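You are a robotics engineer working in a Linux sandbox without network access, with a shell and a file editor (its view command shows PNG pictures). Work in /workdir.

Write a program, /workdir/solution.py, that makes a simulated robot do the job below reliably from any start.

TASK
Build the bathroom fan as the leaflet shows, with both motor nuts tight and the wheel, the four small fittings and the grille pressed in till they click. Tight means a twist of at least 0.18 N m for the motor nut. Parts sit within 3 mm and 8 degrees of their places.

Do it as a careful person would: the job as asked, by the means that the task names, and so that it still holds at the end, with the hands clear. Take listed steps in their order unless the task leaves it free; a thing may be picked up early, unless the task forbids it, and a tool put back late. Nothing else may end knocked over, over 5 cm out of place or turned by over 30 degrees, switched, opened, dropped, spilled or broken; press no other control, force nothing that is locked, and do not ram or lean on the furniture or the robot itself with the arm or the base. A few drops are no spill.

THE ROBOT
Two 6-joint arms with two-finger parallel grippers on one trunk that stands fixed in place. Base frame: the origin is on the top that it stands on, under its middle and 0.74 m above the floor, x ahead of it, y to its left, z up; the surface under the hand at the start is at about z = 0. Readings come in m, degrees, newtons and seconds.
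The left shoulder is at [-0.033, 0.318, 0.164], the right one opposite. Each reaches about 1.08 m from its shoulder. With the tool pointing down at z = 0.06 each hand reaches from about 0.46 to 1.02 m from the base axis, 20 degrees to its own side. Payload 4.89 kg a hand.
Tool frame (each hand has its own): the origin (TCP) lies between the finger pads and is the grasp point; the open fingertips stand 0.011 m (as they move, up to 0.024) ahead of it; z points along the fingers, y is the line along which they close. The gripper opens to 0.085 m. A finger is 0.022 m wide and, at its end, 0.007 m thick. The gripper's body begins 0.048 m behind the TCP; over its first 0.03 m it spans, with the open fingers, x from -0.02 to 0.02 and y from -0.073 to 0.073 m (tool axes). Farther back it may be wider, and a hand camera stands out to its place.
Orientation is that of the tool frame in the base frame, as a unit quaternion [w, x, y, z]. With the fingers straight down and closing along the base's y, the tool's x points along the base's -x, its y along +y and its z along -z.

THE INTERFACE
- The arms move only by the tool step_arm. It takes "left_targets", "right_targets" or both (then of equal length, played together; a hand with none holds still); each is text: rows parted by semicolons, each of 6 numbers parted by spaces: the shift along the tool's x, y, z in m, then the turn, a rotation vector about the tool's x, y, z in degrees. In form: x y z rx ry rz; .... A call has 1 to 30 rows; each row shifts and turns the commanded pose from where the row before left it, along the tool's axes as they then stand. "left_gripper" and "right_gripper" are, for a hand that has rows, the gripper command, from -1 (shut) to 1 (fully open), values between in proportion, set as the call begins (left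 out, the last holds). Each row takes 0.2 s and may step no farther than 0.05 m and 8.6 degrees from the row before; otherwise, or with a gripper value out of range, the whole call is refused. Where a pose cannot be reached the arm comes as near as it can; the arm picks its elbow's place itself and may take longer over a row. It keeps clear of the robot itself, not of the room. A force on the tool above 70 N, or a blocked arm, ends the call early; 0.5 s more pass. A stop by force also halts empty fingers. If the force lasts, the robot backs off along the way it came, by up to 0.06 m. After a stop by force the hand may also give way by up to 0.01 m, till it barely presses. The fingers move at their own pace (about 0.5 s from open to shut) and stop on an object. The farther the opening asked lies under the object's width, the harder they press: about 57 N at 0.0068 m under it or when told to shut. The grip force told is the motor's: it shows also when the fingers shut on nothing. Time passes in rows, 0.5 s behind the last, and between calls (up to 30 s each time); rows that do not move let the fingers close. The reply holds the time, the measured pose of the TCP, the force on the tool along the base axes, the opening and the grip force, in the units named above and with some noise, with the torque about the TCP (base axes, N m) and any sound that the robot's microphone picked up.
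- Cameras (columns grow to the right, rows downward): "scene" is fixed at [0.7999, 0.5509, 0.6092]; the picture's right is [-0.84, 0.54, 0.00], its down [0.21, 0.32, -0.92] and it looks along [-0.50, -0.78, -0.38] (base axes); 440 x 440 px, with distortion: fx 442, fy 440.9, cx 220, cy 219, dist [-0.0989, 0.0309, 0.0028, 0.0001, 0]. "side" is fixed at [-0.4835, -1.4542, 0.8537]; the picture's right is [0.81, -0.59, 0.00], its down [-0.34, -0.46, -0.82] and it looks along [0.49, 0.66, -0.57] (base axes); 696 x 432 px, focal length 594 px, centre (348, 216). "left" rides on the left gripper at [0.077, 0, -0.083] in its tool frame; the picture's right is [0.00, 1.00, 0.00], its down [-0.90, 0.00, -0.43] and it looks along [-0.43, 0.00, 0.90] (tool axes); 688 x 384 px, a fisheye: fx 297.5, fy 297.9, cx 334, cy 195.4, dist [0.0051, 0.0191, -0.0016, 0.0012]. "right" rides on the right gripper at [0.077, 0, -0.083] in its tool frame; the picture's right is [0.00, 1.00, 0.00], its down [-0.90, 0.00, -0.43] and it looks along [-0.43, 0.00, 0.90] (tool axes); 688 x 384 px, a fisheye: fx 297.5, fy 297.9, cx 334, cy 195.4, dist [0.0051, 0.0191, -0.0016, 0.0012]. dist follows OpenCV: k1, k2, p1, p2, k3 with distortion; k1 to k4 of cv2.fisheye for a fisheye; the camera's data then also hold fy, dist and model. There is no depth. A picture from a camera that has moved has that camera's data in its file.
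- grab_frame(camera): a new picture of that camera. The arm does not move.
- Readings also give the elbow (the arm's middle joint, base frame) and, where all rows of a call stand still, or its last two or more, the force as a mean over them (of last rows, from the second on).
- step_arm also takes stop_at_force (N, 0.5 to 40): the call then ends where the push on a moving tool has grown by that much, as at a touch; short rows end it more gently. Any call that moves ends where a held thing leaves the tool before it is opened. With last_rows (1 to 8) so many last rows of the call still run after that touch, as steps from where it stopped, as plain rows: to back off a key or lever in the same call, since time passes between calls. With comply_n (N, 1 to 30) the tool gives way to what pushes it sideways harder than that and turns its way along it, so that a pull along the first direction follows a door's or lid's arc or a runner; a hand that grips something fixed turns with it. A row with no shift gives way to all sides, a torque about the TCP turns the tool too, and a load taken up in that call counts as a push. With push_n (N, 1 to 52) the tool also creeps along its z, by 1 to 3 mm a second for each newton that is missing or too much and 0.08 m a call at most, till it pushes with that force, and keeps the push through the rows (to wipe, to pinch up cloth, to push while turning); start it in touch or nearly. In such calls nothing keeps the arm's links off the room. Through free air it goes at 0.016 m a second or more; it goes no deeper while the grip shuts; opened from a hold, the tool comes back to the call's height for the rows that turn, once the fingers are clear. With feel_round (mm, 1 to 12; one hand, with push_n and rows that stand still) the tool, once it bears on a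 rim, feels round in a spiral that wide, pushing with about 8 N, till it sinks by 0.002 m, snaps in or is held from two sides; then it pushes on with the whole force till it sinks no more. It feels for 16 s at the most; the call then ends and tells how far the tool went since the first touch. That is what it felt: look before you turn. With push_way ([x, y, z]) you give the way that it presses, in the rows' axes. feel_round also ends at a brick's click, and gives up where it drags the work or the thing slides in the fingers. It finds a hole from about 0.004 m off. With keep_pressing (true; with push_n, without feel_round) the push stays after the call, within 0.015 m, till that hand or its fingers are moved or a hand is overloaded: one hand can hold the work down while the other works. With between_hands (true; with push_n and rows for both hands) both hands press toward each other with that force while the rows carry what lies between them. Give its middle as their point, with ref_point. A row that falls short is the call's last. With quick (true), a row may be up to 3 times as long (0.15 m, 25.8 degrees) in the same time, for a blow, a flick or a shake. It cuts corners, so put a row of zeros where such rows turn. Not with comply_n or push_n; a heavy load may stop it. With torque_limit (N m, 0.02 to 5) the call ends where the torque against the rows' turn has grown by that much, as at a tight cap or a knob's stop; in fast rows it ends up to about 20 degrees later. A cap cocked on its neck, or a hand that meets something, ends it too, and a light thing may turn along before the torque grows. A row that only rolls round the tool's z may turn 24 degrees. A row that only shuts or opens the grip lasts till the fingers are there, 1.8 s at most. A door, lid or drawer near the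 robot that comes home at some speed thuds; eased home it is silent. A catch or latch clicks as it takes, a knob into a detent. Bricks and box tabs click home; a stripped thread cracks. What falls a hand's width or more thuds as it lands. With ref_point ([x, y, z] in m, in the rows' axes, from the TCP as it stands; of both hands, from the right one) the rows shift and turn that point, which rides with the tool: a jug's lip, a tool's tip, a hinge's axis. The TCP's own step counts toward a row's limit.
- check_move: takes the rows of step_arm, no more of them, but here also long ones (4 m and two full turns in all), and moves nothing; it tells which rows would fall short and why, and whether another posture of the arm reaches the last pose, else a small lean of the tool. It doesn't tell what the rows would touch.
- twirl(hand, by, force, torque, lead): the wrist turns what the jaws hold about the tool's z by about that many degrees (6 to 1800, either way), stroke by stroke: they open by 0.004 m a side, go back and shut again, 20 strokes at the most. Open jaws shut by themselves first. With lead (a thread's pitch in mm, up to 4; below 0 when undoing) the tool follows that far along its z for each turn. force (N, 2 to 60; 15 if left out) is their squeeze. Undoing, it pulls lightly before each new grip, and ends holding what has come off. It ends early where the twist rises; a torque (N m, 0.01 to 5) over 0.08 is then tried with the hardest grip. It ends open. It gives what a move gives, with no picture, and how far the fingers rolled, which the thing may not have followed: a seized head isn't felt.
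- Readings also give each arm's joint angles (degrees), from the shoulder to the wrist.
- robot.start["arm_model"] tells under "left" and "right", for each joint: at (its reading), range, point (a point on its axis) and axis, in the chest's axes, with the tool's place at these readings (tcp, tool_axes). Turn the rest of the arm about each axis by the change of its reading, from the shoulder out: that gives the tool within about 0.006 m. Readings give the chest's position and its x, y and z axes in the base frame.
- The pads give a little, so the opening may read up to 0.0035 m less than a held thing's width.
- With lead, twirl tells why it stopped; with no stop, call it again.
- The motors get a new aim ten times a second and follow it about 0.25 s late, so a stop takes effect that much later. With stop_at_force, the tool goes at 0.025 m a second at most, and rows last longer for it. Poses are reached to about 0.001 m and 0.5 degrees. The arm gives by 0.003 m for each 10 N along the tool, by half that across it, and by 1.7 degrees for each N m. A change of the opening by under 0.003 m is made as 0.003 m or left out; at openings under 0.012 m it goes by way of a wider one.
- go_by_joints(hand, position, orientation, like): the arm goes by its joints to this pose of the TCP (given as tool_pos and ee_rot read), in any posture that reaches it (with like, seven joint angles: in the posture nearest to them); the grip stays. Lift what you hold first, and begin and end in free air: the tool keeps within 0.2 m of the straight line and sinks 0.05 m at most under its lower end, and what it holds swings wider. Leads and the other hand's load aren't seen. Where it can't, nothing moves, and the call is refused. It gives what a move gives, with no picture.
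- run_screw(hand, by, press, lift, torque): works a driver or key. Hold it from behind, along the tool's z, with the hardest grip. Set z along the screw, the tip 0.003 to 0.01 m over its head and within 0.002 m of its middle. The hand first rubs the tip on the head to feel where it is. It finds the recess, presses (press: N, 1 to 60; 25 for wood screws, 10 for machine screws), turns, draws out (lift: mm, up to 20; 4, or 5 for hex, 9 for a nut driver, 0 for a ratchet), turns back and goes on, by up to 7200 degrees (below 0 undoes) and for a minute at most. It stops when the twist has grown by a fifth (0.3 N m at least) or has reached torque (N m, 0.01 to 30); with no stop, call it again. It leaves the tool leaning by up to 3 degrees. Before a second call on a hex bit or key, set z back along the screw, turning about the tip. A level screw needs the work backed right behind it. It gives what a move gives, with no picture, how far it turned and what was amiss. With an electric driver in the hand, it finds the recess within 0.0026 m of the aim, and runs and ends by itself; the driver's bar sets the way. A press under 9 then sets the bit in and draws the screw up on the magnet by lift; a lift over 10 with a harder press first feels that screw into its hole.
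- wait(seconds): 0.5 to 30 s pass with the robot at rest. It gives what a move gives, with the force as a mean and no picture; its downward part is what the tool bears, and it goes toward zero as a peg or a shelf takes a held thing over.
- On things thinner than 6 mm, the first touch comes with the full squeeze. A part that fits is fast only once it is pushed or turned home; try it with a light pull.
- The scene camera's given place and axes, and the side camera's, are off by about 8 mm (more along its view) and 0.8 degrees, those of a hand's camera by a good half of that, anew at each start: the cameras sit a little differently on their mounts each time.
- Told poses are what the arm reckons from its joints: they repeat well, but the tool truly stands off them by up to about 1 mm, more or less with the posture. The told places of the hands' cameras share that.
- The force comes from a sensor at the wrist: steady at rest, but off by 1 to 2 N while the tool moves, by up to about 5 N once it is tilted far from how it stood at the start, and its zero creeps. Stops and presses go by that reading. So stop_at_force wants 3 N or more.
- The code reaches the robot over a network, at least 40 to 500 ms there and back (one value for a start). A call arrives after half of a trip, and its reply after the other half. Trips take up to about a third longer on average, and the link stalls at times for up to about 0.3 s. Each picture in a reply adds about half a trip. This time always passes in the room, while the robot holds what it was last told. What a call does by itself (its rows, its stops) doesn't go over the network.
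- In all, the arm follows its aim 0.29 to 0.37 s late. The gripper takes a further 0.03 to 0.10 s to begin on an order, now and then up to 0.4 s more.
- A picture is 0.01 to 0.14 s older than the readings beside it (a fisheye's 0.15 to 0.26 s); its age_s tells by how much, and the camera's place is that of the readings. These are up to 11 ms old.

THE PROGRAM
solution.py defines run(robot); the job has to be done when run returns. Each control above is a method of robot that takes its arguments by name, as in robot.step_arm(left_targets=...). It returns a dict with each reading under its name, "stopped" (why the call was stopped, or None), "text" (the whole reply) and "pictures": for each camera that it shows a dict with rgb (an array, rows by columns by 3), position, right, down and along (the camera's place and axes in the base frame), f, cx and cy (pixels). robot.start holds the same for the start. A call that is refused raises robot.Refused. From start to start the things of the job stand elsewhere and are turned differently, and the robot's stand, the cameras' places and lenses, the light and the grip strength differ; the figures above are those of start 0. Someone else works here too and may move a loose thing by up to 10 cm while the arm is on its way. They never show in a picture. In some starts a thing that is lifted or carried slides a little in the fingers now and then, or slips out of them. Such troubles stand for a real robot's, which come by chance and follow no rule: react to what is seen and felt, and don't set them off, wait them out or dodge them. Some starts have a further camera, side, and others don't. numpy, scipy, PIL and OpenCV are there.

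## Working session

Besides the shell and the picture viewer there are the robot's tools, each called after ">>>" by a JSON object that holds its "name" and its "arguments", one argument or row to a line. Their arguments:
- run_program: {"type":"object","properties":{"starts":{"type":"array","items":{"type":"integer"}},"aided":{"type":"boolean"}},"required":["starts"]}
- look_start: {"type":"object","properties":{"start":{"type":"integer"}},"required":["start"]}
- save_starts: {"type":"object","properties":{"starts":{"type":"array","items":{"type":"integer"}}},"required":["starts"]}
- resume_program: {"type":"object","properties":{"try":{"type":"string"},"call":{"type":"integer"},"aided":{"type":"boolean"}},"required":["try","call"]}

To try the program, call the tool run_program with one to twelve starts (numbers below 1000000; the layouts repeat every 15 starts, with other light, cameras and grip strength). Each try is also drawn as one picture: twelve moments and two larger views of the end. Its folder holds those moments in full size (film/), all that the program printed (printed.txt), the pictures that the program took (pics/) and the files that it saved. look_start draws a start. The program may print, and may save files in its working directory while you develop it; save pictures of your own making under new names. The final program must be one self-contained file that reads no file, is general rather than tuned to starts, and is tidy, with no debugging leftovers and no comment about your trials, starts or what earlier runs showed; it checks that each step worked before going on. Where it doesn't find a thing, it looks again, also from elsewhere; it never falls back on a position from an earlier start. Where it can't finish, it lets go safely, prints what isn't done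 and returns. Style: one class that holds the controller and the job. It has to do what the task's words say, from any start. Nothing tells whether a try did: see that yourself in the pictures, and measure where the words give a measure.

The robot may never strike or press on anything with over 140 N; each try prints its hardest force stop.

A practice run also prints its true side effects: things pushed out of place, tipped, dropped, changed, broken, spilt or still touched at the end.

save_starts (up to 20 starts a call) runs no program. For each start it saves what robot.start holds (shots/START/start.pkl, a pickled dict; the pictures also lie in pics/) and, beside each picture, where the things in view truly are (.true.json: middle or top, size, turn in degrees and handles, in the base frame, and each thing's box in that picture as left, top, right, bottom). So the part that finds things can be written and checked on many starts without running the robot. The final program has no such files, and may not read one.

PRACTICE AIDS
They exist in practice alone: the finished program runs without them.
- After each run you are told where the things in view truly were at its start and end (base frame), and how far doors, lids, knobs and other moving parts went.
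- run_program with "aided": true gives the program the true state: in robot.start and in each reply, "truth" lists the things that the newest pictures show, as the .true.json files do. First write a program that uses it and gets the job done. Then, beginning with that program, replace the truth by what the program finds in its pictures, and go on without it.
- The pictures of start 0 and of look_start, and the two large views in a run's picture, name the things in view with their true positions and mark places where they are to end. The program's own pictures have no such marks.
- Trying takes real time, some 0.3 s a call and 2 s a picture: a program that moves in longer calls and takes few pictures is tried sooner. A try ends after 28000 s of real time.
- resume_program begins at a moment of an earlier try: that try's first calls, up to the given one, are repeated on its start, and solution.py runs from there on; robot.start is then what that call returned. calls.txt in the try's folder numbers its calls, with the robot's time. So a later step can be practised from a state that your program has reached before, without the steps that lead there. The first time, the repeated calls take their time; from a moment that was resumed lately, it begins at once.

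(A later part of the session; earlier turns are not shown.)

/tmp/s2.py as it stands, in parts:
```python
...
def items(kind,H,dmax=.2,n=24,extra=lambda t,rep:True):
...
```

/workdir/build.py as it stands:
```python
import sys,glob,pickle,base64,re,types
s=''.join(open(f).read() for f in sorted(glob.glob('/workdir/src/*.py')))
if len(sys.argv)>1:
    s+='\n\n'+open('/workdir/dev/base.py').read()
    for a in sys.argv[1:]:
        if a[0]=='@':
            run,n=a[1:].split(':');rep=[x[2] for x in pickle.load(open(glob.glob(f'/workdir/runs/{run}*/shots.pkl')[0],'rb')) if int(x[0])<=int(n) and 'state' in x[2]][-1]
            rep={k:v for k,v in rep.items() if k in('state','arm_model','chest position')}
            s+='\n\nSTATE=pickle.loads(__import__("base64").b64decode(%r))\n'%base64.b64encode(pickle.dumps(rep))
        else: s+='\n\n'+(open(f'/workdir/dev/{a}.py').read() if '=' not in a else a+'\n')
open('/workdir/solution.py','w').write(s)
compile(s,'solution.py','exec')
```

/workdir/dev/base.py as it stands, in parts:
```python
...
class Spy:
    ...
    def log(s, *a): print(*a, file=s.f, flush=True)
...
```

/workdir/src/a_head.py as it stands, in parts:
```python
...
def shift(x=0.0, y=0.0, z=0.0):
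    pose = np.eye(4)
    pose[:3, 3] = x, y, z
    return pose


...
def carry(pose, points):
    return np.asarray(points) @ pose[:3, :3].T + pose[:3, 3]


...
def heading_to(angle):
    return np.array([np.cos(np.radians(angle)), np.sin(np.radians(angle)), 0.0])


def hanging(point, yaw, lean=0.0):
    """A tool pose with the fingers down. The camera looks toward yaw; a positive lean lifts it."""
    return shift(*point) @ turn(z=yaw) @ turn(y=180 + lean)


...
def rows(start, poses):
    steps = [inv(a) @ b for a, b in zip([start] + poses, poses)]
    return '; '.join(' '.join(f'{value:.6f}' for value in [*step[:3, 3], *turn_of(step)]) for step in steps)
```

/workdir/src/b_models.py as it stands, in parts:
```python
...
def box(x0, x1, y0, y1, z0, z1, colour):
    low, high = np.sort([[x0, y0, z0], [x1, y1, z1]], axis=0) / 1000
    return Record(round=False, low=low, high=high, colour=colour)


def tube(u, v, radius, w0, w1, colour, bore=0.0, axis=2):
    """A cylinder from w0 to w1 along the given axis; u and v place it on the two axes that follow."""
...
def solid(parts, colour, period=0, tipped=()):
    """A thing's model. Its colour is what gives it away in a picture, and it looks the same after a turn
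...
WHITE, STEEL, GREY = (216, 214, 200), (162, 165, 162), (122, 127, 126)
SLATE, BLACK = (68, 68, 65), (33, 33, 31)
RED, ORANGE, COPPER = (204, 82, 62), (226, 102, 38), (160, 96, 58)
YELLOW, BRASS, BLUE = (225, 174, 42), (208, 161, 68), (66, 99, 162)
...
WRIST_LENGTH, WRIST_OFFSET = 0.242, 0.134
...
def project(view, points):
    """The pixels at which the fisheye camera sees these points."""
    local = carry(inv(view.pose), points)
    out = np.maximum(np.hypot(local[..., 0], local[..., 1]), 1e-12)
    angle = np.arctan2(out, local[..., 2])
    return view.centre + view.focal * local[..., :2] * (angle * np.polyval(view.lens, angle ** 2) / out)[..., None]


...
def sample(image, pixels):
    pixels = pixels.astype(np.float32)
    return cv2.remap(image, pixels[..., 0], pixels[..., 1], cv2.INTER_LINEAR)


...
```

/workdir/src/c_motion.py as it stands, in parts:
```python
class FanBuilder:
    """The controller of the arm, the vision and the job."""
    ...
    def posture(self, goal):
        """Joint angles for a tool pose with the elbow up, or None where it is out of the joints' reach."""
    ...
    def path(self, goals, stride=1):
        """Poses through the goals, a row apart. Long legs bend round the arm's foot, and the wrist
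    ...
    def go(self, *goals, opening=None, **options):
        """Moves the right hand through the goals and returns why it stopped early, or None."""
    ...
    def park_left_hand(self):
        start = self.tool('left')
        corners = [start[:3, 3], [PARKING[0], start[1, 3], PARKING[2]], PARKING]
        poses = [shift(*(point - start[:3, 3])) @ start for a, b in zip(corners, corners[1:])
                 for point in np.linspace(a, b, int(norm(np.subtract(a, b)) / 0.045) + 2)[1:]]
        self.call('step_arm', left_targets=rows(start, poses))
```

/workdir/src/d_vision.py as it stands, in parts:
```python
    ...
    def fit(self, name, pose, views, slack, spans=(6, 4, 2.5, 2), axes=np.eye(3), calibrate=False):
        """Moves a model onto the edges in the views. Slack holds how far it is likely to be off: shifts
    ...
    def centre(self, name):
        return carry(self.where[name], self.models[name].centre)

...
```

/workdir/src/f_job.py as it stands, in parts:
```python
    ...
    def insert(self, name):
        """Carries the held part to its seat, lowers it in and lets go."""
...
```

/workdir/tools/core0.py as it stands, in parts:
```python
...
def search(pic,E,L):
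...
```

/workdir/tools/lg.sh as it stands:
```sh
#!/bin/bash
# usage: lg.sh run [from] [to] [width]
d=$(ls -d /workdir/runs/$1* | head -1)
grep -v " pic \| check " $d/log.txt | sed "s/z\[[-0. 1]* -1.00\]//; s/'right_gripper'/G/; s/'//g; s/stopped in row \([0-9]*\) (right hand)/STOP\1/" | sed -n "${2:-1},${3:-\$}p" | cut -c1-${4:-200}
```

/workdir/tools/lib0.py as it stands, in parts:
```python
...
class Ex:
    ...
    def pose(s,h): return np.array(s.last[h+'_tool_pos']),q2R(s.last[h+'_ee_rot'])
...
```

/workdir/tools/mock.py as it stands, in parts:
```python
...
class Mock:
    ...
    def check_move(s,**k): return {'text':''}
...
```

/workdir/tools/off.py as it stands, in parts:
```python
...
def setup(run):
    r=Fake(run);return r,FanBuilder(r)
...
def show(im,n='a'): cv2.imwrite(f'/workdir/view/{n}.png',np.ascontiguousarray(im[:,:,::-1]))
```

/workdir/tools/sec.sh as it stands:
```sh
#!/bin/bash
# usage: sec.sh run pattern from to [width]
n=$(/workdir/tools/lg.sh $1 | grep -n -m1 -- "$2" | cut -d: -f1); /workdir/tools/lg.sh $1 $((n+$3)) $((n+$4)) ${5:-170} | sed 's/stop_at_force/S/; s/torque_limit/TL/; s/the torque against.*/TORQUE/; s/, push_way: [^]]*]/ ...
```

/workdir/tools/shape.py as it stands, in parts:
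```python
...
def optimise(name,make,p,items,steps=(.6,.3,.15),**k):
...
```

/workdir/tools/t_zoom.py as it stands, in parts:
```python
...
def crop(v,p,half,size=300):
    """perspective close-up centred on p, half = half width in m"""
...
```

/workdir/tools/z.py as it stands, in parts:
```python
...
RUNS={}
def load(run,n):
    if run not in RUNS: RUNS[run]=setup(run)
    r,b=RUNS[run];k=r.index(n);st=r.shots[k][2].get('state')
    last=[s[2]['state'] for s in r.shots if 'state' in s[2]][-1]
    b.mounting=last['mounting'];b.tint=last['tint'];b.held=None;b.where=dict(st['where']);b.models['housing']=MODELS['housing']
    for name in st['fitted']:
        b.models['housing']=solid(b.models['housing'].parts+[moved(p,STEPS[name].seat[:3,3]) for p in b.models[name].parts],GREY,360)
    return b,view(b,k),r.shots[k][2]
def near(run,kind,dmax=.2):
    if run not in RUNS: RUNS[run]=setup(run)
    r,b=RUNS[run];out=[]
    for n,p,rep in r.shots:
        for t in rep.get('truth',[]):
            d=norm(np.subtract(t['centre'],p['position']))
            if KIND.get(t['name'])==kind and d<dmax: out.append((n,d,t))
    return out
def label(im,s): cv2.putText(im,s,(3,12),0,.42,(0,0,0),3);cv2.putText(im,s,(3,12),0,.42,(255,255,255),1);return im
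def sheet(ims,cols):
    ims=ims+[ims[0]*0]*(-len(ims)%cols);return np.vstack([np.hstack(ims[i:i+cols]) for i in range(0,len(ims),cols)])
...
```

View /workdir/view/a.png

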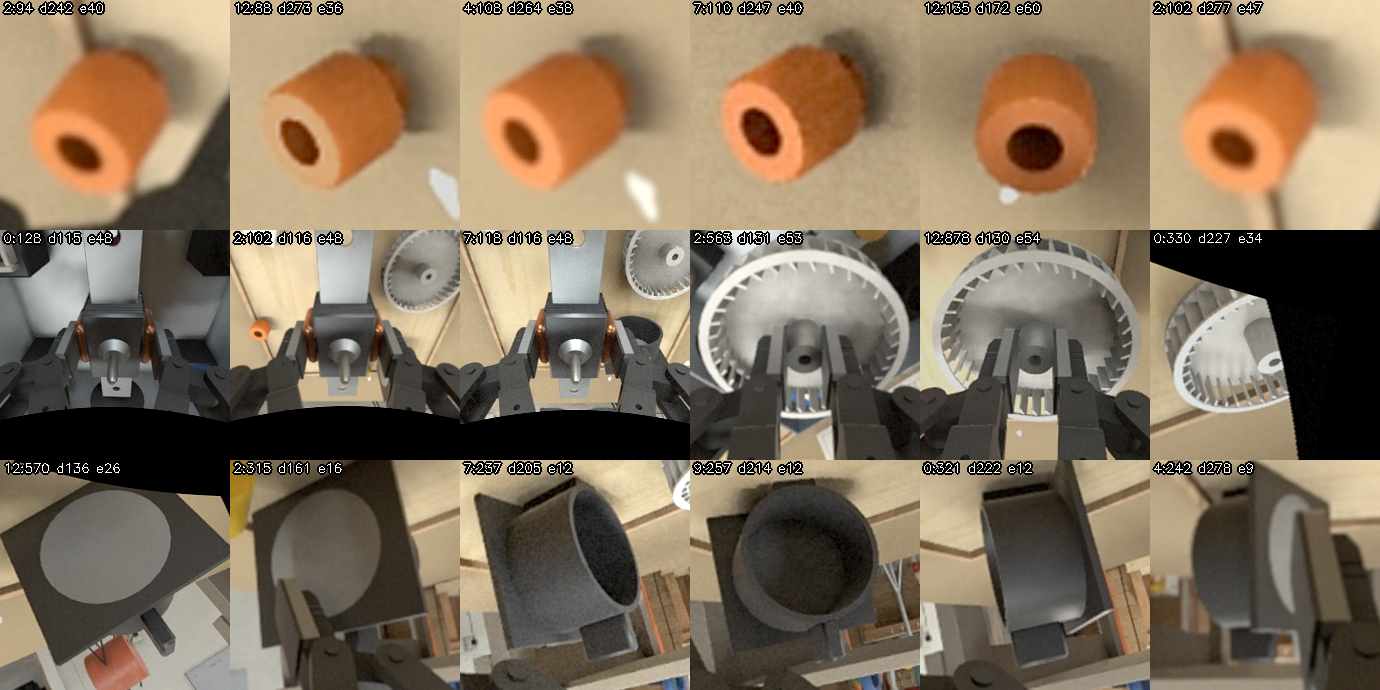

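```bash
cd /workdir && cat > tools/stats.py <<'E'
"""per-part vision numbers from the logs: python3 tools/stats.py RUNPREFIX"""
import sys,glob,re,collections,numpy as np
D=collections.defaultdict(list)
for f in sorted(glob.glob(f'/workdir/runs/{sys.argv[1]}*/log.txt')):
    cur=None
    for l in open(f):
        if l.startswith('====='): cur=l.split()[1]
        m=re.match(r'   >> ([a-z 12]+?) ([-0-9.e]+) \[.*err \[(.*?)\]',l)
        if m and cur:
            w=m[1];w='look' if w.split()[0]==cur and len(w.split())==1+(cur in('mount','nut')) else w.split()[-1]
            D[(cur,w)].append([float(m[2]),*map(float,m[3].split())])
for k,v in sorted(D.items()):
    v=np.array(v);e=np.hypot(v[:,1],v[:,2])
    if k[1]!='sought': print('%-10s %-8s n%3d share min %.2f med %.2f | xy med %.1f max %.1f | z med %.1f max %.1f'%(*k,len(v),v[:,0].min(),np.median(v[:,0]),np.median(e),e.max(),np.median(v[:,3]),abs(v[:,3]).max()))
E
python3 tools/stats.py 020
```

```text
capacitor  housing  n 10 share min 0.68 med 0.78 | xy med 0.9 max 1.8 | z med 0.0 max 0.0
capacitor  load     n 20 share min 0.89 med 0.98 | xy med 1.2 max 2.8 | z med -0.2 max 2.0
capacitor  look     n 27 share min 0.68 med 0.81 | xy med 1.1 max 4.5 | z med -0.5 max 0.5
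capacitor  seated   n 16 share min -0.12 med -0.12 | xy med 460.0 max 460.0 | z med 41.7 max 41.7
collar     housing  n 12 share min 0.60 med 0.80 | xy med 0.9 max 3.7 | z med 0.0 max 0.0
collar     load     n 19 share min 0.72 med 0.88 | xy med 0.7 max 2.4 | z med 0.2 max 1.0
collar     look     n  7 share min 0.76 med 0.89 | xy med 1.0 max 1.7 | z med 0.0 max 0.0
collar     seated   n  6 share min -0.12 med 0.76 | xy med 1.3 max 380.7 | z med 0.0 max 11.3
gland      housing  n 12 share min 0.71 med 0.78 | xy med 1.0 max 2.0 | z med 0.0 max 0.0
gland      load     n 19 share min 0.63 med 0.80 | xy med 1.0 max 1.9 | z med -0.7 max 2.5
gland      look     n  6 share min 0.82 med 0.87 | xy med 0.7 max 2.0 | z med 0.0 max 0.0
gland      seated   n  5 share min 0.74 med 0.79 | xy med 0.7 max 1.6 | z med 0.0 max 0.0
grille     load     n  9 share min 0.74 med 0.91 | xy med 1.0 max 1.7 | z med 0.5 max 0.9
grille     look     n 10 share min 0.60 med 0.62 | xy med 4.0 max 5.4 | z med -6.5 max 6.5
grille     seated   n 20 share min 0.11 med 0.36 | xy med 290.7 max 300.9 | z med 71.8 max 72.4
motor      housing  n 12 share min 0.72 med 0.86 | xy med 0.8 max 2.1 | z med 0.0 max 0.0
motor      load     n 18 share min 0.81 med 0.87 | xy med 1.1 max 1.9 | z med 1.6 max 2.2
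motor      look     n  6 share min 0.84 med 0.86 | xy med 1.0 max 2.1 | z med 0.0 max 0.0
motor      seated   n  6 share min 0.59 med 0.75 | xy med 0.7 max 1.5 | z med 0.0 max 0.0
mount      housing  n 24 share min 0.58 med 0.78 | xy med 1.1 max 2.0 | z med 0.0 max 0.0
mount      load     n 38 share min 0.72 med 0.90 | xy med 0.9 max 4.7 | z med -0.6 max 4.7
mount      look     n 17 share min 0.88 med 0.98 | xy med 1.0 max 4.3 | z med 0.0 max 6.0
mount      seated   n 14 share min -0.12 med 0.94 | xy med 1.1 max 125.5 | z med 0.0 max 6.7
nut        housing  n 15 share min 0.39 med 0.73 | xy med 1.0 max 2.8 | z med 0.0 max 0.0
nut        load     n 31 share min 0.62 med 0.94 | xy med 0.9 max 2.6 | z med -0.4 max 3.3
nut        look     n 18 share min 0.68 med 0.88 | xy med 1.2 max 1.7 | z med -0.4 max 6.5
nut        seated   n 10 share min -0.11 med 0.92 | xy med 1.2 max 190.7 | z med 0.0 max 31.4
receptacle housing  n 10 share min 0.75 med 0.81 | xy med 1.5 max 2.4 | z med 0.0 max 0.0
receptacle load     n 19 share min 0.83 med 0.94 | xy med 1.2 max 3.3 | z med -0.7 max 2.0
receptacle look     n 11 share min 0.62 med 0.92 | xy med 1.2 max 2.8 | z med 0.0 max 0.0
receptacle seated   n 16 share min 0.16 med 0.24 | xy med 169.3 max 169.4 | z med 40.6 max 41.7
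sensor     housing  n 12 share min 0.61 med 0.76 | xy med 1.1 max 2.3 | z med 0.0 max 0.0
sensor     load     n 34 share min 0.41 med 0.64 | xy med 1.3 max 4.5 | z med -0.9 max 4.7
sensor     look     n 13 share min 0.66 med 0.78 | xy med 1.4 max 3.2 | z med 0.0 max 0.0
sensor     seated   n 17 share min 0.32 med 0.36 | xy med 5.8 max 6.2 | z med 0.1 max 2.1
wheel      housing  n  8 share min 0.74 med 0.78 | xy med 1.1 max 1.7 | z med 0.0 max 0.0
wheel      load     n 12 share min 0.76 med 0.79 | xy med 1.1 max 1.5 | z med 0.4 max 0.8
wheel      look     n  5 share min 0.80 med 0.84 | xy med 0.9 max 1.5 | z med 0.0 max 0.0
wheel      seated   n  5 share min -0.12 med 0.76 | xy med 1.0 max 278.9 | z med 0.0 max 52.5
```

```bash
cd /workdir && export OMP_NUM_THREADS=1; cat > /tmp/s3.py <<'E'
import sys;sys.path.insert(0,'/tmp')
from s2 import *
k=sys.argv[1];half=.028;kw={}
if k=='sensor':
    I=items(k,32)
    def make(z0,r,v0,vy,hx,hy): return solid([box(-hx,hx,-hy,hy,z0,28,BLUE),box(-16,16,-8,8,0,z0,BLUE),tube(0,0,r,28,32,WHITE)]+[box(s*(v0+i*2.8)-.5,s*(v0+i*2.8)+.5,-vy,vy,27,28.05,BLACK) for s in(-1,1) for i in range(3)],BLUE,180)
    p=dict(z0=.9,r=5.6,v0=9.9,vy=6,hx=18,hy=10)
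if k=='receptacle':
    I=items(k,30)
    def make(z0,hx,hy,v0): return solid([box(-hx,hx,-hy,hy,z0,30,WHITE),box(-10,10,-8,8,0,z0,WHITE)]+[box(s*v0-.75,s*v0+.75,-4,4,29,30.05,BLACK) for s in(-1,1)],WHITE,180)
    p=dict(z0=.9,hx=12,hy=10,v0=6)
if k=='gland':
    I=items(k,28,.26,32)
    def make(r,z0,bore,r2): return solid([tube(0,0,r,z0,28,ORANGE,bore=bore),tube(0,0,r2,0,z0,ORANGE)],ORANGE)
    p=dict(r=11.6,z0=7.5,bore=5.7,r2=7.8)
if k=='capacitor':
    I=items(k,37)
    def make(r,h,r2,z0): return solid([tube(0,0,r,z0,h,YELLOW),tube(0,0,11,0,z0,YELLOW),tube(0,0,r2,h,37,BLACK)],YELLOW)
    p=dict(r=12.5,h=36,r2=9.1,z0=.5)
p=optimise(k,make,p,I,steps=(.4,.2))
print(k,'z',np.mean([it.fit[2,3]-(it.t['centre'][2]-make(**p).centre[2]) for it in I]),'xy',np.median([norm(it.fit[:2,3]-it.t['centre'][:2]) for it in I]))
E
(python3 /tmp/s3.py sensor; python3 /tmp/s3.py gland) > /tmp/a.txt 2>&1 & (python3 /tmp/s3.py receptacle; python3 /tmp/s3.py capacitor) 2>&1; wait; cat /tmp/a.txt
```

```text
receptacle 26 24
start (np.float64(0.24035728567104783), np.float64(0.9389037746122376))
0.4 {'z0': 1.3, 'hx': 12, 'hy': 10, 'v0': 6} [0.229 0.94 ]
0.2 {'z0': 1.3, 'hx': 12.2, 'hy': 10.2, 'v0': 6} [0.204 0.937]
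receptacle z 7.108339892987843e-05 xy 0.001059342919577857
capacitor 25 24
start (np.float64(0.3100827484666861), np.float64(0.9429997778741898))
0.4 {'r': 12.5, 'h': 35.6, 'r2': 9.1, 'z0': 0.5} [0.307 0.906]
0.2 {'r': 12.7, 'h': 35.6, 'r2': 8.9, 'z0': 0.5} [0.299 0.961]
capacitor z -0.00013157309495867003 xy 0.0011964187404973868
sensor 22 20
start (np.float64(0.320311011211346), np.float64(0.9390993930758867))
0.4 {'z0': 1.7, 'r': 5.6, 'v0': 9.9, 'vy': 6, 'hx': 18, 'hy': 10} [0.277 0.953]
0.2 {'z0': 1.7, 'r': 5.6, 'v0': 9.9, 'vy': 6, 'hx': 18, 'hy': 10} [0.277 0.953]
sensor z -1.844044484713009e-05 xy 0.0012163726159378462
gland 52 32
start (np.float64(0.41924438423350496), np.float64(0.8316916996180063))
0.4 {'r': 11.6, 'z0': 7.1, 'bore': 5.7, 'r2': 7.4} [0.407 0.835]
0.2 {'r': 11.6, 'z0': 7.3, 'bore': 5.7, 'r2': 7.4} [0.404 0.837]
gland z -2.3068922964368348e-05 xy 0.001078555114381912
```

```bash
cd /workdir && tools/sec.sh 020_start12 "===== grille" 0 50 185 | grep -v "^.* t[0-9]* x1  " | cut -c1-200
```

```text
===== grille cpu 84
899 t1208 x12 {G: 0.224} [383.7 -299.7 96.4] yaw 0.1  F [-0.5 0.0 0.3] Tz 0.00 g 52.8/0
   >> grille 0.9381 [383.2 -300.0 22.5] tilt 0 yaw 89.9 | err [0.2 -0.0 -0.5] tilt 0 yaw -90.0
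903 t1211 x1 {G: 0.224} [383.0 -300.8 96.4] yaw -0.0  F [-0.4 -0.1 0.4] Tz 0.01 g 52.8/0
904 t1214 x2 {S: 6} [382.9 -301.1 46.8] yaw -0.0  F [-0.9 -0.4 0.3] Tz 0.01 g 52.8/0
906 t1217 x1 {G: -0.247} [383.5 -299.7 45.8] yaw 0.1  F [-1.5 0.9 2.8] Tz -0.10 g 40.1/40
907 t1218 x1 {S: 10} [383.1 -300.2 53.7] yaw -0.0  F [-0.1 -0.1 -2.8] Tz 0.00 g 40.1/40
908 t1220 x2  [382.9 -299.1 144.3] yaw -0.0  F [-0.4 -0.5 -2.3] Tz -0.01 g 40.1/39
   >> load 0.9026 [382.9 -299.2 121.5] tilt 0 yaw 90.0 slid [0.1 -0.0 -0.4] | err [-0.1 -0.2 0.5] tilt 0 yaw -90.0
911 t1224 x10  [302.0 -578.3 144.6] yaw -71.0  F [-0.5 -0.1 -2.0] Tz 0.01 g 40.1/40
   >> load 0.9303 [302.4 -576.9 121.7] tilt 0 yaw 18.9 slid [1.0 0.8 -0.1] | err [0.4 1.1 -0.3] tilt 0 yaw -161.0
913 t1227 x1 {S: 7} [302.1 -578.0 127.7] yaw -71.0  F [-0.8 0.0 -1.6] Tz 0.01 g 40.1/40
   >> load 0.9349 [302.4 -577.1 105.0] tilt 0 yaw 18.9 slid [0.5 0.6 -0.3] | err [0.4 0.9 0.0] tilt 0 yaw -161.0
917 t1233 x1 {S: 5} [301.2 -579.0 116.2] yaw -71.0  F [-0.4 -0.6 -0.9] Tz 0.01 g 40.1/40 STOP1: TOUCH
   >> left 0.001699 
918 t1235 x1 {G: 0.129} [301.8 -578.5 116.4] yaw -71.0  F [-0.3 -0.3 0.6] Tz 0.02 g 48.0/0
920 t1237 x2  [301.2 -577.5 140.5] yaw -71.0  F [-0.1 -0.6 -0.4] Tz 0.00 g 48.0/0
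921 t1238 x1 {G: -0.388} [301.2 -577.5 140.5] yaw -71.0  F [-0.3 -0.5 -0.5] Tz -0.01 g 25.9/0
922 t1240 x1 {S: 5} [301.2 -578.2 133.2] yaw -71.0  F [-0.6 -0.7 1.0] Tz 0.01 g 25.9/0 STOP1: TOUCH
   >> touch 0.002165 
923 t1242 x5 {push_n: 25} [301.3 -578.5 132.7] yaw -71.2  F [-3.5 4.3 24.0] Tz -0.03 g 26.4/2
924 t1244 x5 {push_n: 40} [301.1 -577.8 131.8] yaw -71.0  F [-7.1 6.3 38.2] Tz 0.01 g 25.7/10 heard: snap
   >> pressed 0.0007653 
   >> grille TROUBLE the hand did not get through 0 
928 t1251 x9 {G: 1.0} [333.9 -581.0 138.5] yaw -3.2 z[-0.26 0.01 -0.97] F [-1.6 0.3 -0.4] Tz 0.02 g 85.2/0
931 t1256 x10 {G: 1.0} [305.5 -610.8 138.4] yaw -83.4 z[-0.03 0.26 -0.97] F [-0.2 1.2 0.1] Tz 0.00 g 85.2/0
   >> grille sought 0.3102 
   >> grille seated 0.9923 [301.5 -578.6 92.0] tilt 0 yaw -161.2 | err [0.5 0.4 0.0] tilt 0 yaw -161.0
934 t1262 x4  [301.8 -578.0 139.4] yaw -98.6  F [-0.6 -0.9 0.2] Tz 0.01 g 85.2/0
935 t1264 x1 {G: -0.388} [301.9 -577.9 139.5] yaw -98.6  F [-0.6 -0.7 0.2] Tz 0.02 g 26.4/0
936 t1266 x1 {S: 5} [302.2 -577.8 132.1] yaw -98.6  F [-0.7 -0.7 1.1] Tz 0.02 g 26.4/0 STOP1: TOUCH
   >> touch 0.001065 
937 t1268 x5 {push_n: 25} [302.5 -577.9 131.8] yaw -98.6  F [-0.9 8.5 24.9] Tz 0.02 g 26.9/3
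   >> pressed 0.0007653 
   >> grille seated 0.8626 [301.9 -578.1 91.5] tilt 0 yaw -161.2 | err [0.9 0.9 -0.5] tilt 0 yaw -161.0
```

```bash
cd /workdir && tools/sec.sh 020_start12 "===== gland" 8 26 185 | cut -c1-200; grep -n "check" runs/020_start12/log.txt | sed -n 22,34p | cut -c1-220; echo; tools/sec.sh 020_start12 "===== collar" 0 32 185 | cut -c1-250
```

```text
   >> load 0.7943 [125.7 -866.0 117.8] tilt 0 yaw -179.9 slid [-0.9 0.1 -0.1] | err [0.7 0.0 -1.2] tilt 0 yaw 48.0
156 t255 x23  [220.4 -536.3 143.5] yaw -236.0 z[-0.04 0.08 -1.00] F [0.1 -0.5 0.1] Tz 0.02 g 23.5/37
   >> load 0.8362 [220.4 -533.1 117.9] tilt 0 yaw 3.9 slid [0.6 -1.5 0.4] | err [0.4 1.9 -2.1] tilt 1 yaw -128.0
   >> housing 0.8151 [294.9 -582.6 41.0] tilt 0 yaw -161.4 | err [0.9 -0.6 0.0] tilt 0 yaw -161.0
158 t259 x2 {S: 7} [221.4 -536.9 94.6] yaw -236.0 z[-0.05 0.07 -1.00] F [-0.7 -0.3 0.3] Tz 0.00 g 23.5/37
   >> load 0.8046 [220.7 -533.2 68.5] tilt 0 yaw 3.9 slid [0.6 -1.2 0.5] | err [0.7 1.8 -2.5] tilt 0 yaw -128.0
   >> housing 0.7798 [294.5 -582.4 41.0] tilt 0 yaw -161.4 | err [0.5 -0.4 0.0] tilt 0 yaw -161.0
160 t262 x1  [222.3 -537.2 94.5] yaw -236.5 z[-0.05 0.07 -1.00] F [-0.6 -0.4 0.1] Tz 0.00 g 23.5/38
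161 t263 x1 {S: 5} [222.2 -537.7 86.8] yaw -236.5 z[-0.05 0.07 -1.00] F [-0.3 -0.4 1.8] Tz 0.01 g 23.5/37 STOP1: TOUCH
162 t265 x4 {push_n: 9} [222.2 -537.7 86.8] yaw -236.5 z[-0.05 0.07 -1.00] F [-1.2 1.7 7.4] Tz 0.00 g 23.5/37
163 t270 x3 {push_n: 20, feel_round: 4} [219.2 -535.3 77.7] yaw -236.7 z[-0.05 0.08 -1.00] F [-0.2 -0.6 1.8] Tz 0.00 g 23.5/38 the right tool went 
   >> left -0.002325 
164 t272 x1 {G: -0.247} [219.2 -535.3 77.7] yaw -236.6 z[-0.05 0.08 -1.00] F [-0.5 -0.1 0.7] Tz 0.01 g 31.9/0
   >> gland TROUBLE there is no room to press it 0 
169 t276 x2  [219.3 -535.2 130.1] yaw -236.6 z[-0.05 0.08 -1.00] F [-0.1 -0.1 -0.3] Tz -0.02 g 31.9/0
171 t278 x29 {G: 1.0} [223.4 -534.9 130.9] yaw -205.2 z[-0.04 0.02 -1.00] F [-0.8 0.1 -0.2] Tz -0.01 g 85.2/0 STOP6: the arm was blocked (arm near the robots body); the commanded pose
   >> gland TROUBLE no view of that place is within reach 0 
195 t290 x1  [223.4 -534.9 130.9] yaw -205.4 z[-0.04 0.02 -1.00] F [-0.6 0.1 -0.2] Tz 0.00 g 85.2/0
   >> gland TROUBLE no view of that place is within reach 0 
124:85 check every row is in reach
125:86 check every row is in reach
129:89 check every row is in reach
130:90 check every row is in reach
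138:97 check every row is in reach
151:105 check every row is in reach
162:112 check every row is in reach
163:113 check every row is in reach
164:114 check every row is in reach
165:115 check every row is in reach
166:116 check every row is in reach
167:117 check every row is in reach
168:118 check every row is in reach

===== collar cpu 59
619 t667 x10 {G: -0.529} [467.2 -981.2 155.4] yaw -66.0  F [-0.4 0.4 -0.2] Tz 0.00 g 19.9/0
   >> collar 0.915 [463.1 -974.5 51.0] tilt 0 yaw -66.1 | err [1.1 0.5 -0.0] tilt 0 yaw -66.0
623 t670 x1 {G: -0.529} [466.0 -980.8 155.3] yaw -66.0  F [-0.1 0.1 -0.1] Tz 0.01 g 19.9/0
624 t673 x2 {S: 6} [466.6 -980.5 105.0] yaw -66.0  F [-0.7 -0.1 0.7] Tz 0.03 g 19.9/0
625 t675 x1 {G: -1.0} [466.5 -980.5 104.7] yaw -66.0  F [-0.7 -0.3 0.7] Tz 0.05 g 7.9/54
626 t676 x1 {S: 10} [466.6 -980.5 112.7] yaw -66.0  F [-0.4 -0.2 -1.0] Tz -0.01 g 7.9/53
627 t678 x2  [465.9 -980.2 204.3] yaw -66.0  F [-0.7 -0.5 -1.4] Tz -0.01 g 7.9/54
   >> load 0.8984 [463.6 -973.6 151.2] tilt 0 yaw -66.1 slid [0.4 0.9 -2.4] | err [0.6 0.4 0.2] tilt 1 yaw -66.0
630 t681 x13  [363.9 -855.2 203.0] yaw -99.3  F [-0.4 -0.4 -0.2] Tz 0.01 g 0.0/43 heard: thud STOP5: the held thing left the tool; the commanded pose is now the measured one
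   >> collar TROUBLE it has left the fingers 0 
631 t683 x1  [364.0 -855.2 203.1] yaw -99.3  F [-0.3 -0.6 -0.1] Tz 0.01 g 0.0/43
633 t686 x10 {G: 1.0} [393.3 -869.0 139.6] yaw -25.0 z[-0.23 0.11 -0.97] F [-1.3 0.5 0.2] Tz 0.02 g 85.2/0
636 t691 x10 {G: 1.0} [356.1 -886.3 138.5] yaw -105.1 z[0.07 0.25 -0.97] F [0.2 0.4 0.2] Tz 0.00 g 85.2/0
   >> collar sought 0.7305 [418.8 -918.2 51.0] tilt 0 yaw -82.2 | err [0.8 -0.2 -0.0] tilt 0 yaw -82.0
   >> collar seated -0.1154 [182.2 -619.1 62.3] tilt 0 yaw -161.4 | err [-235.8 298.9 11.3] tilt 0 yaw -82.0
640 t701 x5 {G: -0.529} [420.1 -924.3 156.6] yaw -82.1  F [-0.9 -0.2 -0.1] Tz 0.01 g 19.7/0
   >> collar 0.791 [418.4 -917.1 51.0] tilt 0 yaw -82.3 | err [0.4 0.9 -0.0] tilt 0 yaw -82.0
644 t705 x1 {G: -0.529} [419.3 -923.9 156.5] yaw -82.1  F [-0.7 -0.3 -0.2] Tz 0.01 g 19.7/0
645 t708 x2 {S: 6} [419.3 -924.1 106.9] yaw -82.1  F [-0.5 -0.3 0.8] Tz 0.01 g 19.7/0
646 t709 x1 {G: -1.0} [419.3 -924.1 106.9] yaw -82.1  F [-0.3 -0.3 0.9] Tz 0.01 g 7.9/53
647 t711 x1 {S: 10} [419.1 -924.1 114.2] yaw -82.1  F [-0.8 -0.1 -0.7] Tz 0.01 g 7.9/54
648 t712 x2  [419.3 -924.1 205.6] yaw -82.1  F [-0.7 -0.3 -1.4] Tz 0.01 g 7.9/54
   >> load 0.8872 [419.4 -917.4 150.2] tilt 0 yaw -82.3 slid [-0.1 1.1 -0.1] | err [0.4 0.6 0.2] tilt 0 yaw -82.0
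651 t717 x11  [171.7 -621.8 205.2] yaw -161.2  F [0.0 -0.9 -0.9] Tz 0.01 g 7.9/54
   >> load 0.9329 [179.2 -619.5 150.2] tilt 0 yaw -161.4 slid [1.5 0.1 -0.4] | err [1.2 0.5 0.2] tilt 0 yaw -161.0
   >> housing 0.8916 [295.2 -581.8 41.0] tilt 0 yaw -161.3 | err [1.2 0.2 0.0] tilt 0 yaw -161.0
653 t721 x1 {S: 7} [172.7 -623.4 166.7] yaw -161.2  F [-0.6 -0.4 -0.4] Tz 0.02 g 7.9/53
   >> load 0.8825 [180.3 -620.8 111.7] tilt 0 yaw -161.3 slid [1.7 -0.1 -0.3] | err [1.3 0.2 0.7] tilt 0 yaw -161.0
   >> housing 0.823 [295.0 -581.9 41.0] tilt 0 yaw -161.2 | err [1.0 0.1 0.0] tilt 0 yaw -161.0
655 t724 x1 {S: 3} [177.6 -622.3 166.6] yaw -161.2  F [-0.3 0.1 0.0] Tz 0.02 g 7.9/54 STOP1: TOUCH
656 t725 x1  [176.6 -621.8 166.5] yaw -161.2  F [-0.1 0.3 -0.2] Tz 0.01 g 7.9/54
657 t729 x2 {S: 5} [177.3 -622.2 103.3] yaw -161.2  F [0.1 0.1 0.6] Tz 0.03 g 7.9/54 STOP2: TOUCH
```

```bash
cd /workdir && sed -n '/^164 /,/^200 /p' runs/020_start12/log.txt | cut -c1-330 | awk 'NR<=14 || /t2/' ; grep -c "" runs/020_start12/log.txt; grep " check " runs/020_start*/log.txt | sed 's/.*check //; s/[0-9.]\+/N/g' | sort | uniq -c | sort -rn | head
```

```text
164 t272 R x1 {'right_gripper': -0.247} [219.2 -535.3 77.7] yaw -236.6 z[-0.05 0.08 -1.00] F [-0.5 -0.1 0.7] Tz 0.01 g 31.9/0
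165 check right hand would fall short: row 5, 6, 7, 8, 9, 10 (row 5: the arm would meet the robot's body; short by 0.0 m and 4.0 degrees; no clear posture reach
166 check right hand would fall short: row 6, 7, 8, 9, 10, 11 (row 6: the arm would meet the robot's body; short by 0.001 m and 25.0 degrees; another posture of
167 check right hand would fall short: row 4, 5, 6, 7, 8, 9, 10 (row 4: the arm would meet the robot's body; short by 0.001 m and 26.0 degrees; another posture 
168 check right hand would fall short: row 4, 5, 6, 7, 8, 9 (row 4: the arm would meet the robot's body; short by 0.0 m and 17.0 degrees; another posture of the
   >> gland TROUBLE there is no room to press it 0 
169 t276 R x2  [219.3 -535.2 130.1] yaw -236.6 z[-0.05 0.08 -1.00] F [-0.1 -0.1 -0.3] Tz -0.02 g 31.9/0
170 check every row is in reach
171 t278 R x29 {'right_gripper': 1.0} [223.4 -534.9 130.9] yaw -205.2 z[-0.04 0.02 -1.00] F [-0.8 0.1 -0.2] Tz -0.01 g 85.2/0 stopped in row 6 (right hand): the arm was blocked (arm near the robot's body); the commanded pose is now the measured one
172 pic right 
173 check right hand would fall short: row 1, 2, 3, 4 (row 1: the arm would meet the robot's body; short by 0.006 m and 23.0 degrees; another posture of the arm
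174 check right hand would fall short: row 1, 2, 3 (row 1: the arm would meet the robot's body; short by 0.009 m and 25.0 degrees; another posture of the arm re
175 check right hand would fall short: row 1, 2, 3, 4, 5 (row 1: the arm would meet the robot's body; short by 0.004 m and 22.0 degrees; another posture of the 
176 check right hand would fall short: row 1, 2, 3, 4 (row 1: the arm would meet the robot's body; short by 0.015 m and 26.0 degrees; another posture of the arm
195 t290 R x1  [223.4 -534.9 130.9] yaw -205.4 z[-0.04 0.02 -1.00] F [-0.6 0.1 -0.2] Tz 0.00 g 85.2/0
1131
    810 every row is in reach
    124 right hand would fall short: row N, N, N, N, N (row N: the arm would meet the robot's body; short by N m and N degrees; another posture of the 
    114 right hand would fall short: row N, N, N, N, N, N (row N: the arm would meet the robot's body; short by N m and N degrees; another posture of t
    101 right hand would fall short: row N, N, N, N, N, N, N, N (row N: the arm would meet the robot's body; short by N m and N degrees; another postur
    101 right hand would fall short: row N, N, N, N (row N: the arm would meet the robot's body; short by N m and N degrees; another posture of the arm
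     97 right hand would fall short: row N, N, N, N, N, N, N, N, N (row N: the arm would meet the robot's body; short by N m and N degrees; another pos
     91 right hand would fall short: row N, N, N, N, N, N, N (row N: the arm would meet the robot's body; short by N m and N degrees; another posture o
     66 right hand would fall short: row N, N, N (row N: the arm would meet the robot's body; short by N m and N degrees; another posture of the arm re
     50 right hand would fall short: row N, N, N, N, N, N, N, N, N, N (row N: the arm would meet the robot's body; short by N m and N degrees; another
     42 right hand would fall short: row N, N (row N: the arm would meet the robot's body; short by N m and N degrees; no clear posture reaches the las
```

```bash
cd /workdir && tools/sec.sh 020_start4 "===== collar" 9 34 260 | cut -c1-250; cat dev/r1.py dev/r2.py
```

```text
304 t491 x17  [179.8 -551.3 201.4] yaw -192.3 z[-0.17 0.04 -0.98] F [-0.1 -0.4 -0.8] Tz 0.01 g 8.1/52
   >> load 0.8584 [181.6 -552.3 148.0] tilt 0 yaw 167.5 slid [-1.2 1.1 -0.5] | err [-0.4 -0.3 1.0] tilt 0 yaw 168.0
   >> housing 0.8656 [303.1 -580.6 41.0] tilt 0 yaw 167.6 | err [-0.9 -1.6 0.0] tilt 0 yaw 168.0
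306 t494 x1 {S: 7} [179.4 -554.7 165.7] yaw -192.2 z[-0.17 0.04 -0.98] F [0.4 0.3 -0.1] Tz 0.03 g 8.1/52
   >> load 0.8774 [181.6 -555.3 111.8] tilt 0 yaw 167.5 slid [-0.9 0.6 0.0] | err [-0.4 -0.3 0.8] tilt 0 yaw 168.0
   >> housing 0.7757 [303.6 -580.6 41.0] tilt 0 yaw 167.6 | err [-0.4 -1.6 0.0] tilt 0 yaw 168.0
308 t497 x1  [180.3 -555.2 165.3] yaw -192.2 z[-0.17 0.04 -0.98] F [0.0 0.2 0.3] Tz 0.03 g 8.1/52
309 t498 x1  [180.7 -554.0 165.0] yaw -192.2 z[-0.17 0.04 -0.98] F [-0.3 -0.1 -0.2] Tz 0.01 g 8.1/52
310 t500 x1 {S: 3} [187.4 -555.2 164.4] yaw -192.2 z[-0.17 0.04 -0.98] F [-1.9 0.1 -0.3] Tz 0.04 g 8.1/52 STOP1: TOUCH
311 t501 x1  [186.5 -554.6 164.3] yaw -192.3 z[-0.17 0.04 -0.98] F [-0.2 -0.2 -0.5] Tz 0.03 g 8.1/52
312 t505 x2 {S: 5} [186.1 -555.0 102.1] yaw -192.2 z[-0.17 0.04 -0.98] F [0.4 0.3 1.0] Tz 0.03 g 8.1/52 STOP2: TOUCH
   >> left 0.0001143 
313 t507 x1 {G: -0.624} [186.1 -555.0 102.1] yaw -192.2 z[-0.17 0.04 -0.98] F [0.1 -0.1 0.2] Tz 0.02 g 15.7/0
   >> collar TROUBLE there is no room to press it 0 
318 t510 x1  [186.4 -554.8 130.5] yaw -192.2 z[-0.17 0.04 -0.98] F [0.2 0.1 -0.5] Tz -0.01 g 15.9/0
320 t512 x22 {G: 1.0} [188.8 -555.4 130.7] yaw -182.8 z[-0.15 0.01 -0.99] F [-0.5 -0.3 0.2] Tz 0.01 g 85.3/0 STOP4: the arm was blocked (arm near the robots body); the commanded pose is now the measured one
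   >> collar TROUBLE no view of that place is within reach 0 
344 t522 x1  [188.7 -555.5 130.7] yaw -183.1 z[-0.15 0.01 -0.99] F [-0.4 -0.1 -0.1] Tz 0.02 g 85.3/0
   >> collar TROUBLE no view of that place is within reach 0 
370 t533 x1  [188.7 -555.5 130.7] yaw -183.1 z[-0.15 0.01 -0.99] F [-0.5 -0.2 -0.2] Tz 0.02 g 85.3/0
   >> collar TROUBLE no view of that place is within reach 0 
396 t544 x1  [188.7 -555.5 130.7] yaw -183.1 z[-0.15 0.01 -0.99] F [-0.3 -0.1 -0.3] Tz 0.02 g 85.3/0
   >> collar TROUBLE no view of that place is within reach 0 
422 t554 x1  [188.7 -555.5 130.7] yaw -183.1 z[-0.15 0.01 -0.99] F [-0.3 -0.2 0.0] Tz 0.02 g 85.3/0
   >> collar TROUBLE no view of that place is within reach 0 
448 t564 x1  [188.7 -555.5 130.7] yaw -183.1 z[-0.15 0.01 -0.99] F [-0.3 -0.3 -0.3] Tz 0.02 g 85.3/0
def main(r):
    b=M(r);H=hanging
    def study(h,leans):
        for rad,be in ((.09,70),(.107,71),(.118,90),(.14,45),(.175,10),(.19,48),(.2,70)):
            p=np.array([.06+rad*np.cos(np.radians(be)),-.42+rad*np.sin(np.radians(be)),.008])
            out=[]
            for lean in leans:
                s=''
                for dy in (range(-60,61,20) if lean<=0 else range(120,241,20)):
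                    T=at(p,be+180+dy,.022,lean)
                    if b.posture(h,T) is None: s+='j'; continue
                    rows=b.rows(b.aim[h],[T])
                    t=r.r.check_move(**{h+'_targets':rows})['text']
                    s+='O' if 'fall short' not in t else 'a' if 'other arm' in t else 'b' if 'body' in t else '?'
                    if s[-1]=='?' : r.log(t[:200])
                out.append('%d:%s'%(lean,s))
            print(h[0],rad,be,*out)
    b.go('left',H([0.38,0.2,0.3],-20))
    b.go('right',H([0.4,-0.7,0.3],0),H([0.4,-0.2,0.25],0))
    study('right',(-38,-25,30,45,60))
    b.go('right',H([0.4,-0.7,0.3],0),H([0.1,-0.9,0.35],-20),H([-0.16,-0.78,0.35],-45))
    b.go('left',H([0.25,-0.1,0.22],-90))
    study('left',(-35,-20,20,40,60))
def main(r):
    b=M(r);H=hanging
    b.go('left',H([0.38,0.2,0.3],-20))
    b.go('right',H([0.35,-0.6,0.2],-30))
    for z in (.027,.05,.065,.08,.10,.17):
        out=[]
        for rad in (.16,.175,.19,.205,.22,.235,.25):
            s=''
            for dy in (0,90,-90,150):
                be=-30;T=H([.06+rad*np.cos(np.radians(be)),-.42+rad*np.sin(np.radians(be)),z],be+dy)
                t=r.r.check_move(right_targets=b.rows(b.aim['right'],[T]))['text']
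                c='O' if 'fall short' not in t else 'n' if 'no clear posture' in t else 'P'
                if c=='P' and not hasattr(r,'once_'+'x') or c=='P' and rad==.19 and dy==0: r.log(z,rad,t[:400])
                s+=c if b.posture('right',T) is not None else c.lower()+'!'
            out.append('%d:%s'%(rad*1000,s))
        print(z,*out)
```

```bash
cd /workdir && cat > dev/r3.py <<'E'
def main(r):
    b=FanBuilder(r);b.park_left_hand();b.go(hanging((.38,-.55,.25),-30));rng=np.random.default_rng(1);out=[]
    while len(out)<420:
        be=rng.uniform(-100,100);lean=rng.choice([0,5,10,15,20,30,45,60]);yaw=be+(rng.uniform(-180,180) if lean<25 else 180+rng.uniform(-70,70));z=rng.uniform(.02,.2)
        T0=hanging((0,0,z),yaw,lean);w=carry(T0,[0,0,-WRIST_LENGTH])
        P=[shift(*(b.arm.foot+rad*heading_to(be)[:2]-w[:2]))@T0 for rad in np.arange(.32,.175,-.005)]
        if b.posture(P[0]) is None or abs(b.posture(P[0])[5])>160: continue
        t=r.r.check_move(right_targets=rows(b.aim,P))['text'];m=re.search(r'row (\d+)',t)
        k=int(m[1])-1 if m and 'short' in t else len(P)
        out.append(dict(be=be,lean=lean,yaw=yaw,z=z,k=k,P=P[max(k-1,0)],t=t))
    pickle.dump(out,open('reach.pkl','wb'))
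E
python3 build.py r3; cat > /tmp/z4.py <<'E'
import sys;sys.path.insert(0,'/workdir/tools')
from z import *
ims=[]
for run,kind,ks in (('020_start2','capacitor',(0,1)),('020_start9','receptacle',(0,1,2))):
    if run not in RUNS: RUNS[run]=setup(run)
    c=sorted(near(run,kind,.34),key=lambda x:x[1]);seen=[]
    for n,d,t in c:
        b,v,rep=load(run,n)
        if any(norm(v.pose[:3,3]-s)<.05 for s in seen) or sample(v.clear,project(v,np.array([t['centre']]))[None])[0,0]<.99: continue
        seen.append(v.pose[:3,3]);ims.append(label(crop(v,np.array(t['centre']),.09,340)[0],run[4:]+':'+n))
        if len(seen)==2: break
show(sheet(ims,4))
E
python3 /tmp/z4.py; tools/sec.sh 020_start2 "===== capac" 0 14 185; tools/sec.sh 020_start9 "===== recep" 0 8 185
```

```text
===== capacitor cpu 70
   >> capacitor TROUBLE there is no room to take it 0 
238 t347 x1  [410.8 -665.7 125.7] yaw -19.2  F [0.2 -0.2 -0.1] Tz -0.01 g 13.6/0
239 t348 x1  [410.8 -665.8 127.9] yaw -19.2  F [0.2 -0.2 -0.2] Tz 0.00 g 13.6/0
241 t351 x9 {G: 1.0} [399.1 -1022.1 138.0] yaw -32.0 z[-0.22 0.14 -0.97] F [-0.6 0.0 0.6] Tz 0.00 g 85.3/0
244 t356 x10 {G: 1.0} [358.7 -1034.7 137.8] yaw -112.0 z[0.10 0.25 -0.96] F [-0.5 -0.1 0.6] Tz 0.04 g 85.3/0
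   >> capacitor sought 0.8744 [372.7 -1002.9 18.5] tilt 90 yaw 38.5 | err [-0.3 0.1 -0.5] tilt 90 yaw 38.0
   >> capacitor seated -0.12 [422.4 -545.7 60.8] tilt 0 yaw -94.7 | err [49.4 457.3 41.7] tilt 90 yaw 38.0
   >> capacitor TROUBLE there is no room to take it 0 
246 t359 x1  [358.7 -1034.8 137.8] yaw -112.0 z[0.10 0.24 -0.96] F [-0.1 0.0 0.6] Tz 0.05 g 85.3/0
248 t363 x10 {G: 1.0} [400.8 -1019.4 138.6] yaw -31.9 z[-0.22 0.14 -0.96] F [-0.1 -0.3 0.5] Tz 0.01 g 85.3/0
251 t367 x10 {G: 1.0} [361.6 -1032.6 138.1] yaw -111.6 z[0.09 0.24 -0.97] F [0.3 -0.4 0.3] Tz 0.05 g 85.3/0
   >> capacitor sought 0.8194 [372.2 -1002.2 18.5] tilt 90 yaw -141.2 | err [-0.8 0.8 -0.5] tilt 90 yaw 38.0
   >> capacitor seated -0.12 [422.4 -545.7 60.8] tilt 0 yaw -94.7 | err [49.4 457.3 41.7] tilt 90 yaw 38.0
255 t372 x11 {G: -0.129} [361.6 -987.8 83.2] yaw -51.1 z[0.40 -0.50 -0.77] F [1.7 -1.9 -1.9] Tz -0.06 g 36.7/0
===== receptacle cpu 52
   >> receptacle TROUBLE there is no room to take it 0 
144 t232 x1  [430.1 -555.0 127.4] yaw -14.9  F [0.1 0.2 0.0] Tz -0.01 g 10.4/0
146 t235 x7 {G: 1.0} [296.9 -796.1 136.9] yaw -29.6 z[-0.23 0.13 -0.97] F [-0.1 0.4 0.4] Tz 0.02 g 84.8/0
149 t240 x10 {G: 1.0} [257.5 -810.5 137.2] yaw -110.1 z[0.09 0.24 -0.97] F [0.6 0.5 -0.3] Tz 0.01 g 84.8/0
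   >> receptacle sought 1.026 [268.6 -780.2 16.0] tilt 90 yaw -177.7 | err [-0.4 -1.2 -0.0] tilt 90 yaw -177.0
   >> receptacle seated 0.1628 [399.5 -671.1 56.9] tilt 0 yaw 75.2 | err [130.5 107.9 40.9] tilt 90 yaw -177.0
   >> receptacle TROUBLE there is no room to take it 0 
151 t243 x1  [257.5 -810.5 137.2] yaw -110.1 z[0.09 0.24 -0.97] F [0.5 0.4 -0.2] Tz 0.02 g 84.8/0
```

View /workdir/view/a.png

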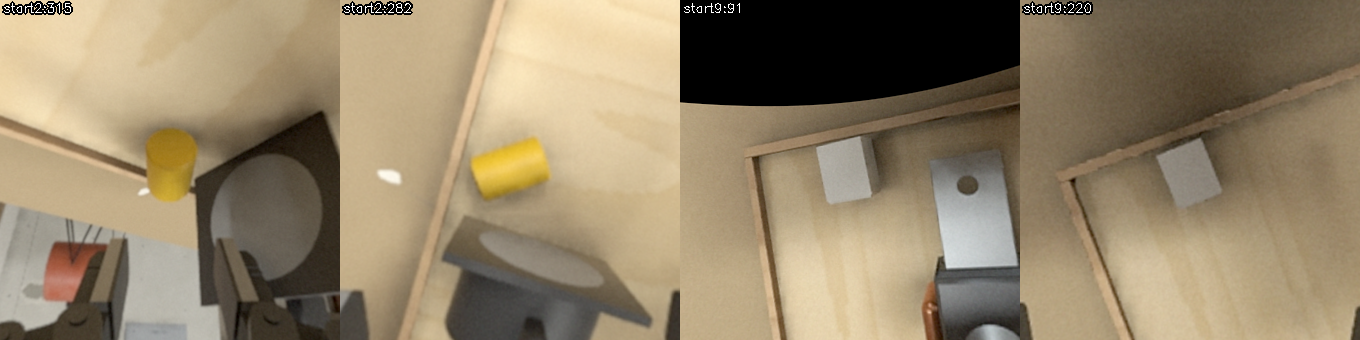

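>>> {"name": "run_program", "arguments": {
  "starts": [0],
  "aided": true
}}

```text
start 0: the program ran to its end; ended at 43 s after 422 calls; force stops 0; side effects: none; picture: runs/021_start0/film.png
truly, at the start (base frame, m): fan housing middle [0.35, -0.568, 0.041], turned -86.0 degrees; motor mount middle [0.095, -0.319, 0.006], turned -152.0 degrees; fan motor middle [0.325, -0.855, 0.038], turned -90.0 degrees; motor mount middle [0.083, -0.178, 0.006], turned 159.0 degrees; duct collar middle [0.44, -0.949, 0.051], turned -124.0 degrees; motor nut middle [0.265, -0.13, 0.008], turned -90.0 degrees; motor capacitor middle [0.308, -0.976, 0.019], turned -60.0 degrees; motor nut middle [0.233, -0.373, 0.014], turned 159.0 degrees; blower wheel middle [0.432, -0.825, 0.019], turned -90.0 degrees; fan grille middle [0.383, -0.3, 0.023], turned -90.0 degrees; fan receptacle middle [0.242, -0.805, 0.021], turned -90.0 degrees; cable gland middle [0.147, -0.971, 0.014], turned 29.0 degrees; humidity sensor middle [0.242, -0.97, 0.022], turned -90.0 degrees; orange crew t-shirt middle [0.192, 0.143, 0.044], its own corners (two of the hem, then the upper outer ends) [[0.098, 0.135, 0.003], [0.202, 0.162, 0.002], [0.111, 0.014, 0.012], [0.123, 0.202, 0.001]], the middle of its top edge [0.302, 0.111, 0.004], 12% lying open; fan parts board middle [0.35, -0.89, 0.006], turned -90.0 degrees; fan grille board middle [0.35, -0.3, 0.006], turned -90.0 degrees
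truly, at the end (base frame, m): fan housing middle [0.35, -0.568, 0.041], turned -86.0 degrees; motor mount middle [0.095, -0.319, 0.006], turned -152.0 degrees; fan motor middle [0.325, -0.855, 0.038], turned -90.0 degrees; motor mount middle [0.083, -0.178, 0.006], turned 159.0 degrees; duct collar middle [0.44, -0.949, 0.051], turned -124.0 degrees; motor nut middle [0.265, -0.13, 0.008], turned -90.0 degrees; motor capacitor middle [0.308, -0.976, 0.019], turned -60.0 degrees; motor nut middle [0.233, -0.373, 0.014], turned 159.0 degrees; blower wheel middle [0.432, -0.825, 0.019], turned -90.0 degrees; fan grille middle [0.383, -0.3, 0.023], turned -90.0 degrees; fan receptacle middle [0.242, -0.805, 0.021], turned -90.0 degrees; cable gland middle [0.147, -0.971, 0.014], turned 29.0 degrees; humidity sensor middle [0.242, -0.97, 0.022], turned -90.0 degrees; fan leaflet middle [0.618, -0.555, 0.133], turned -89.0 degrees; fan grille board middle [0.35, -0.3, 0.006], turned -90.0 degrees; orange crew t-shirt middle [0.192, 0.143, 0.044], its own corners (two of the hem, then the upper outer ends) [[0.098, 0.135, 0.003], [0.202, 0.162, 0.002], [0.111, 0.014, 0.012], [0.123, 0.202, 0.001]], the middle of its top edge [0.302, 0.111, 0.004], 12% lying open
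```

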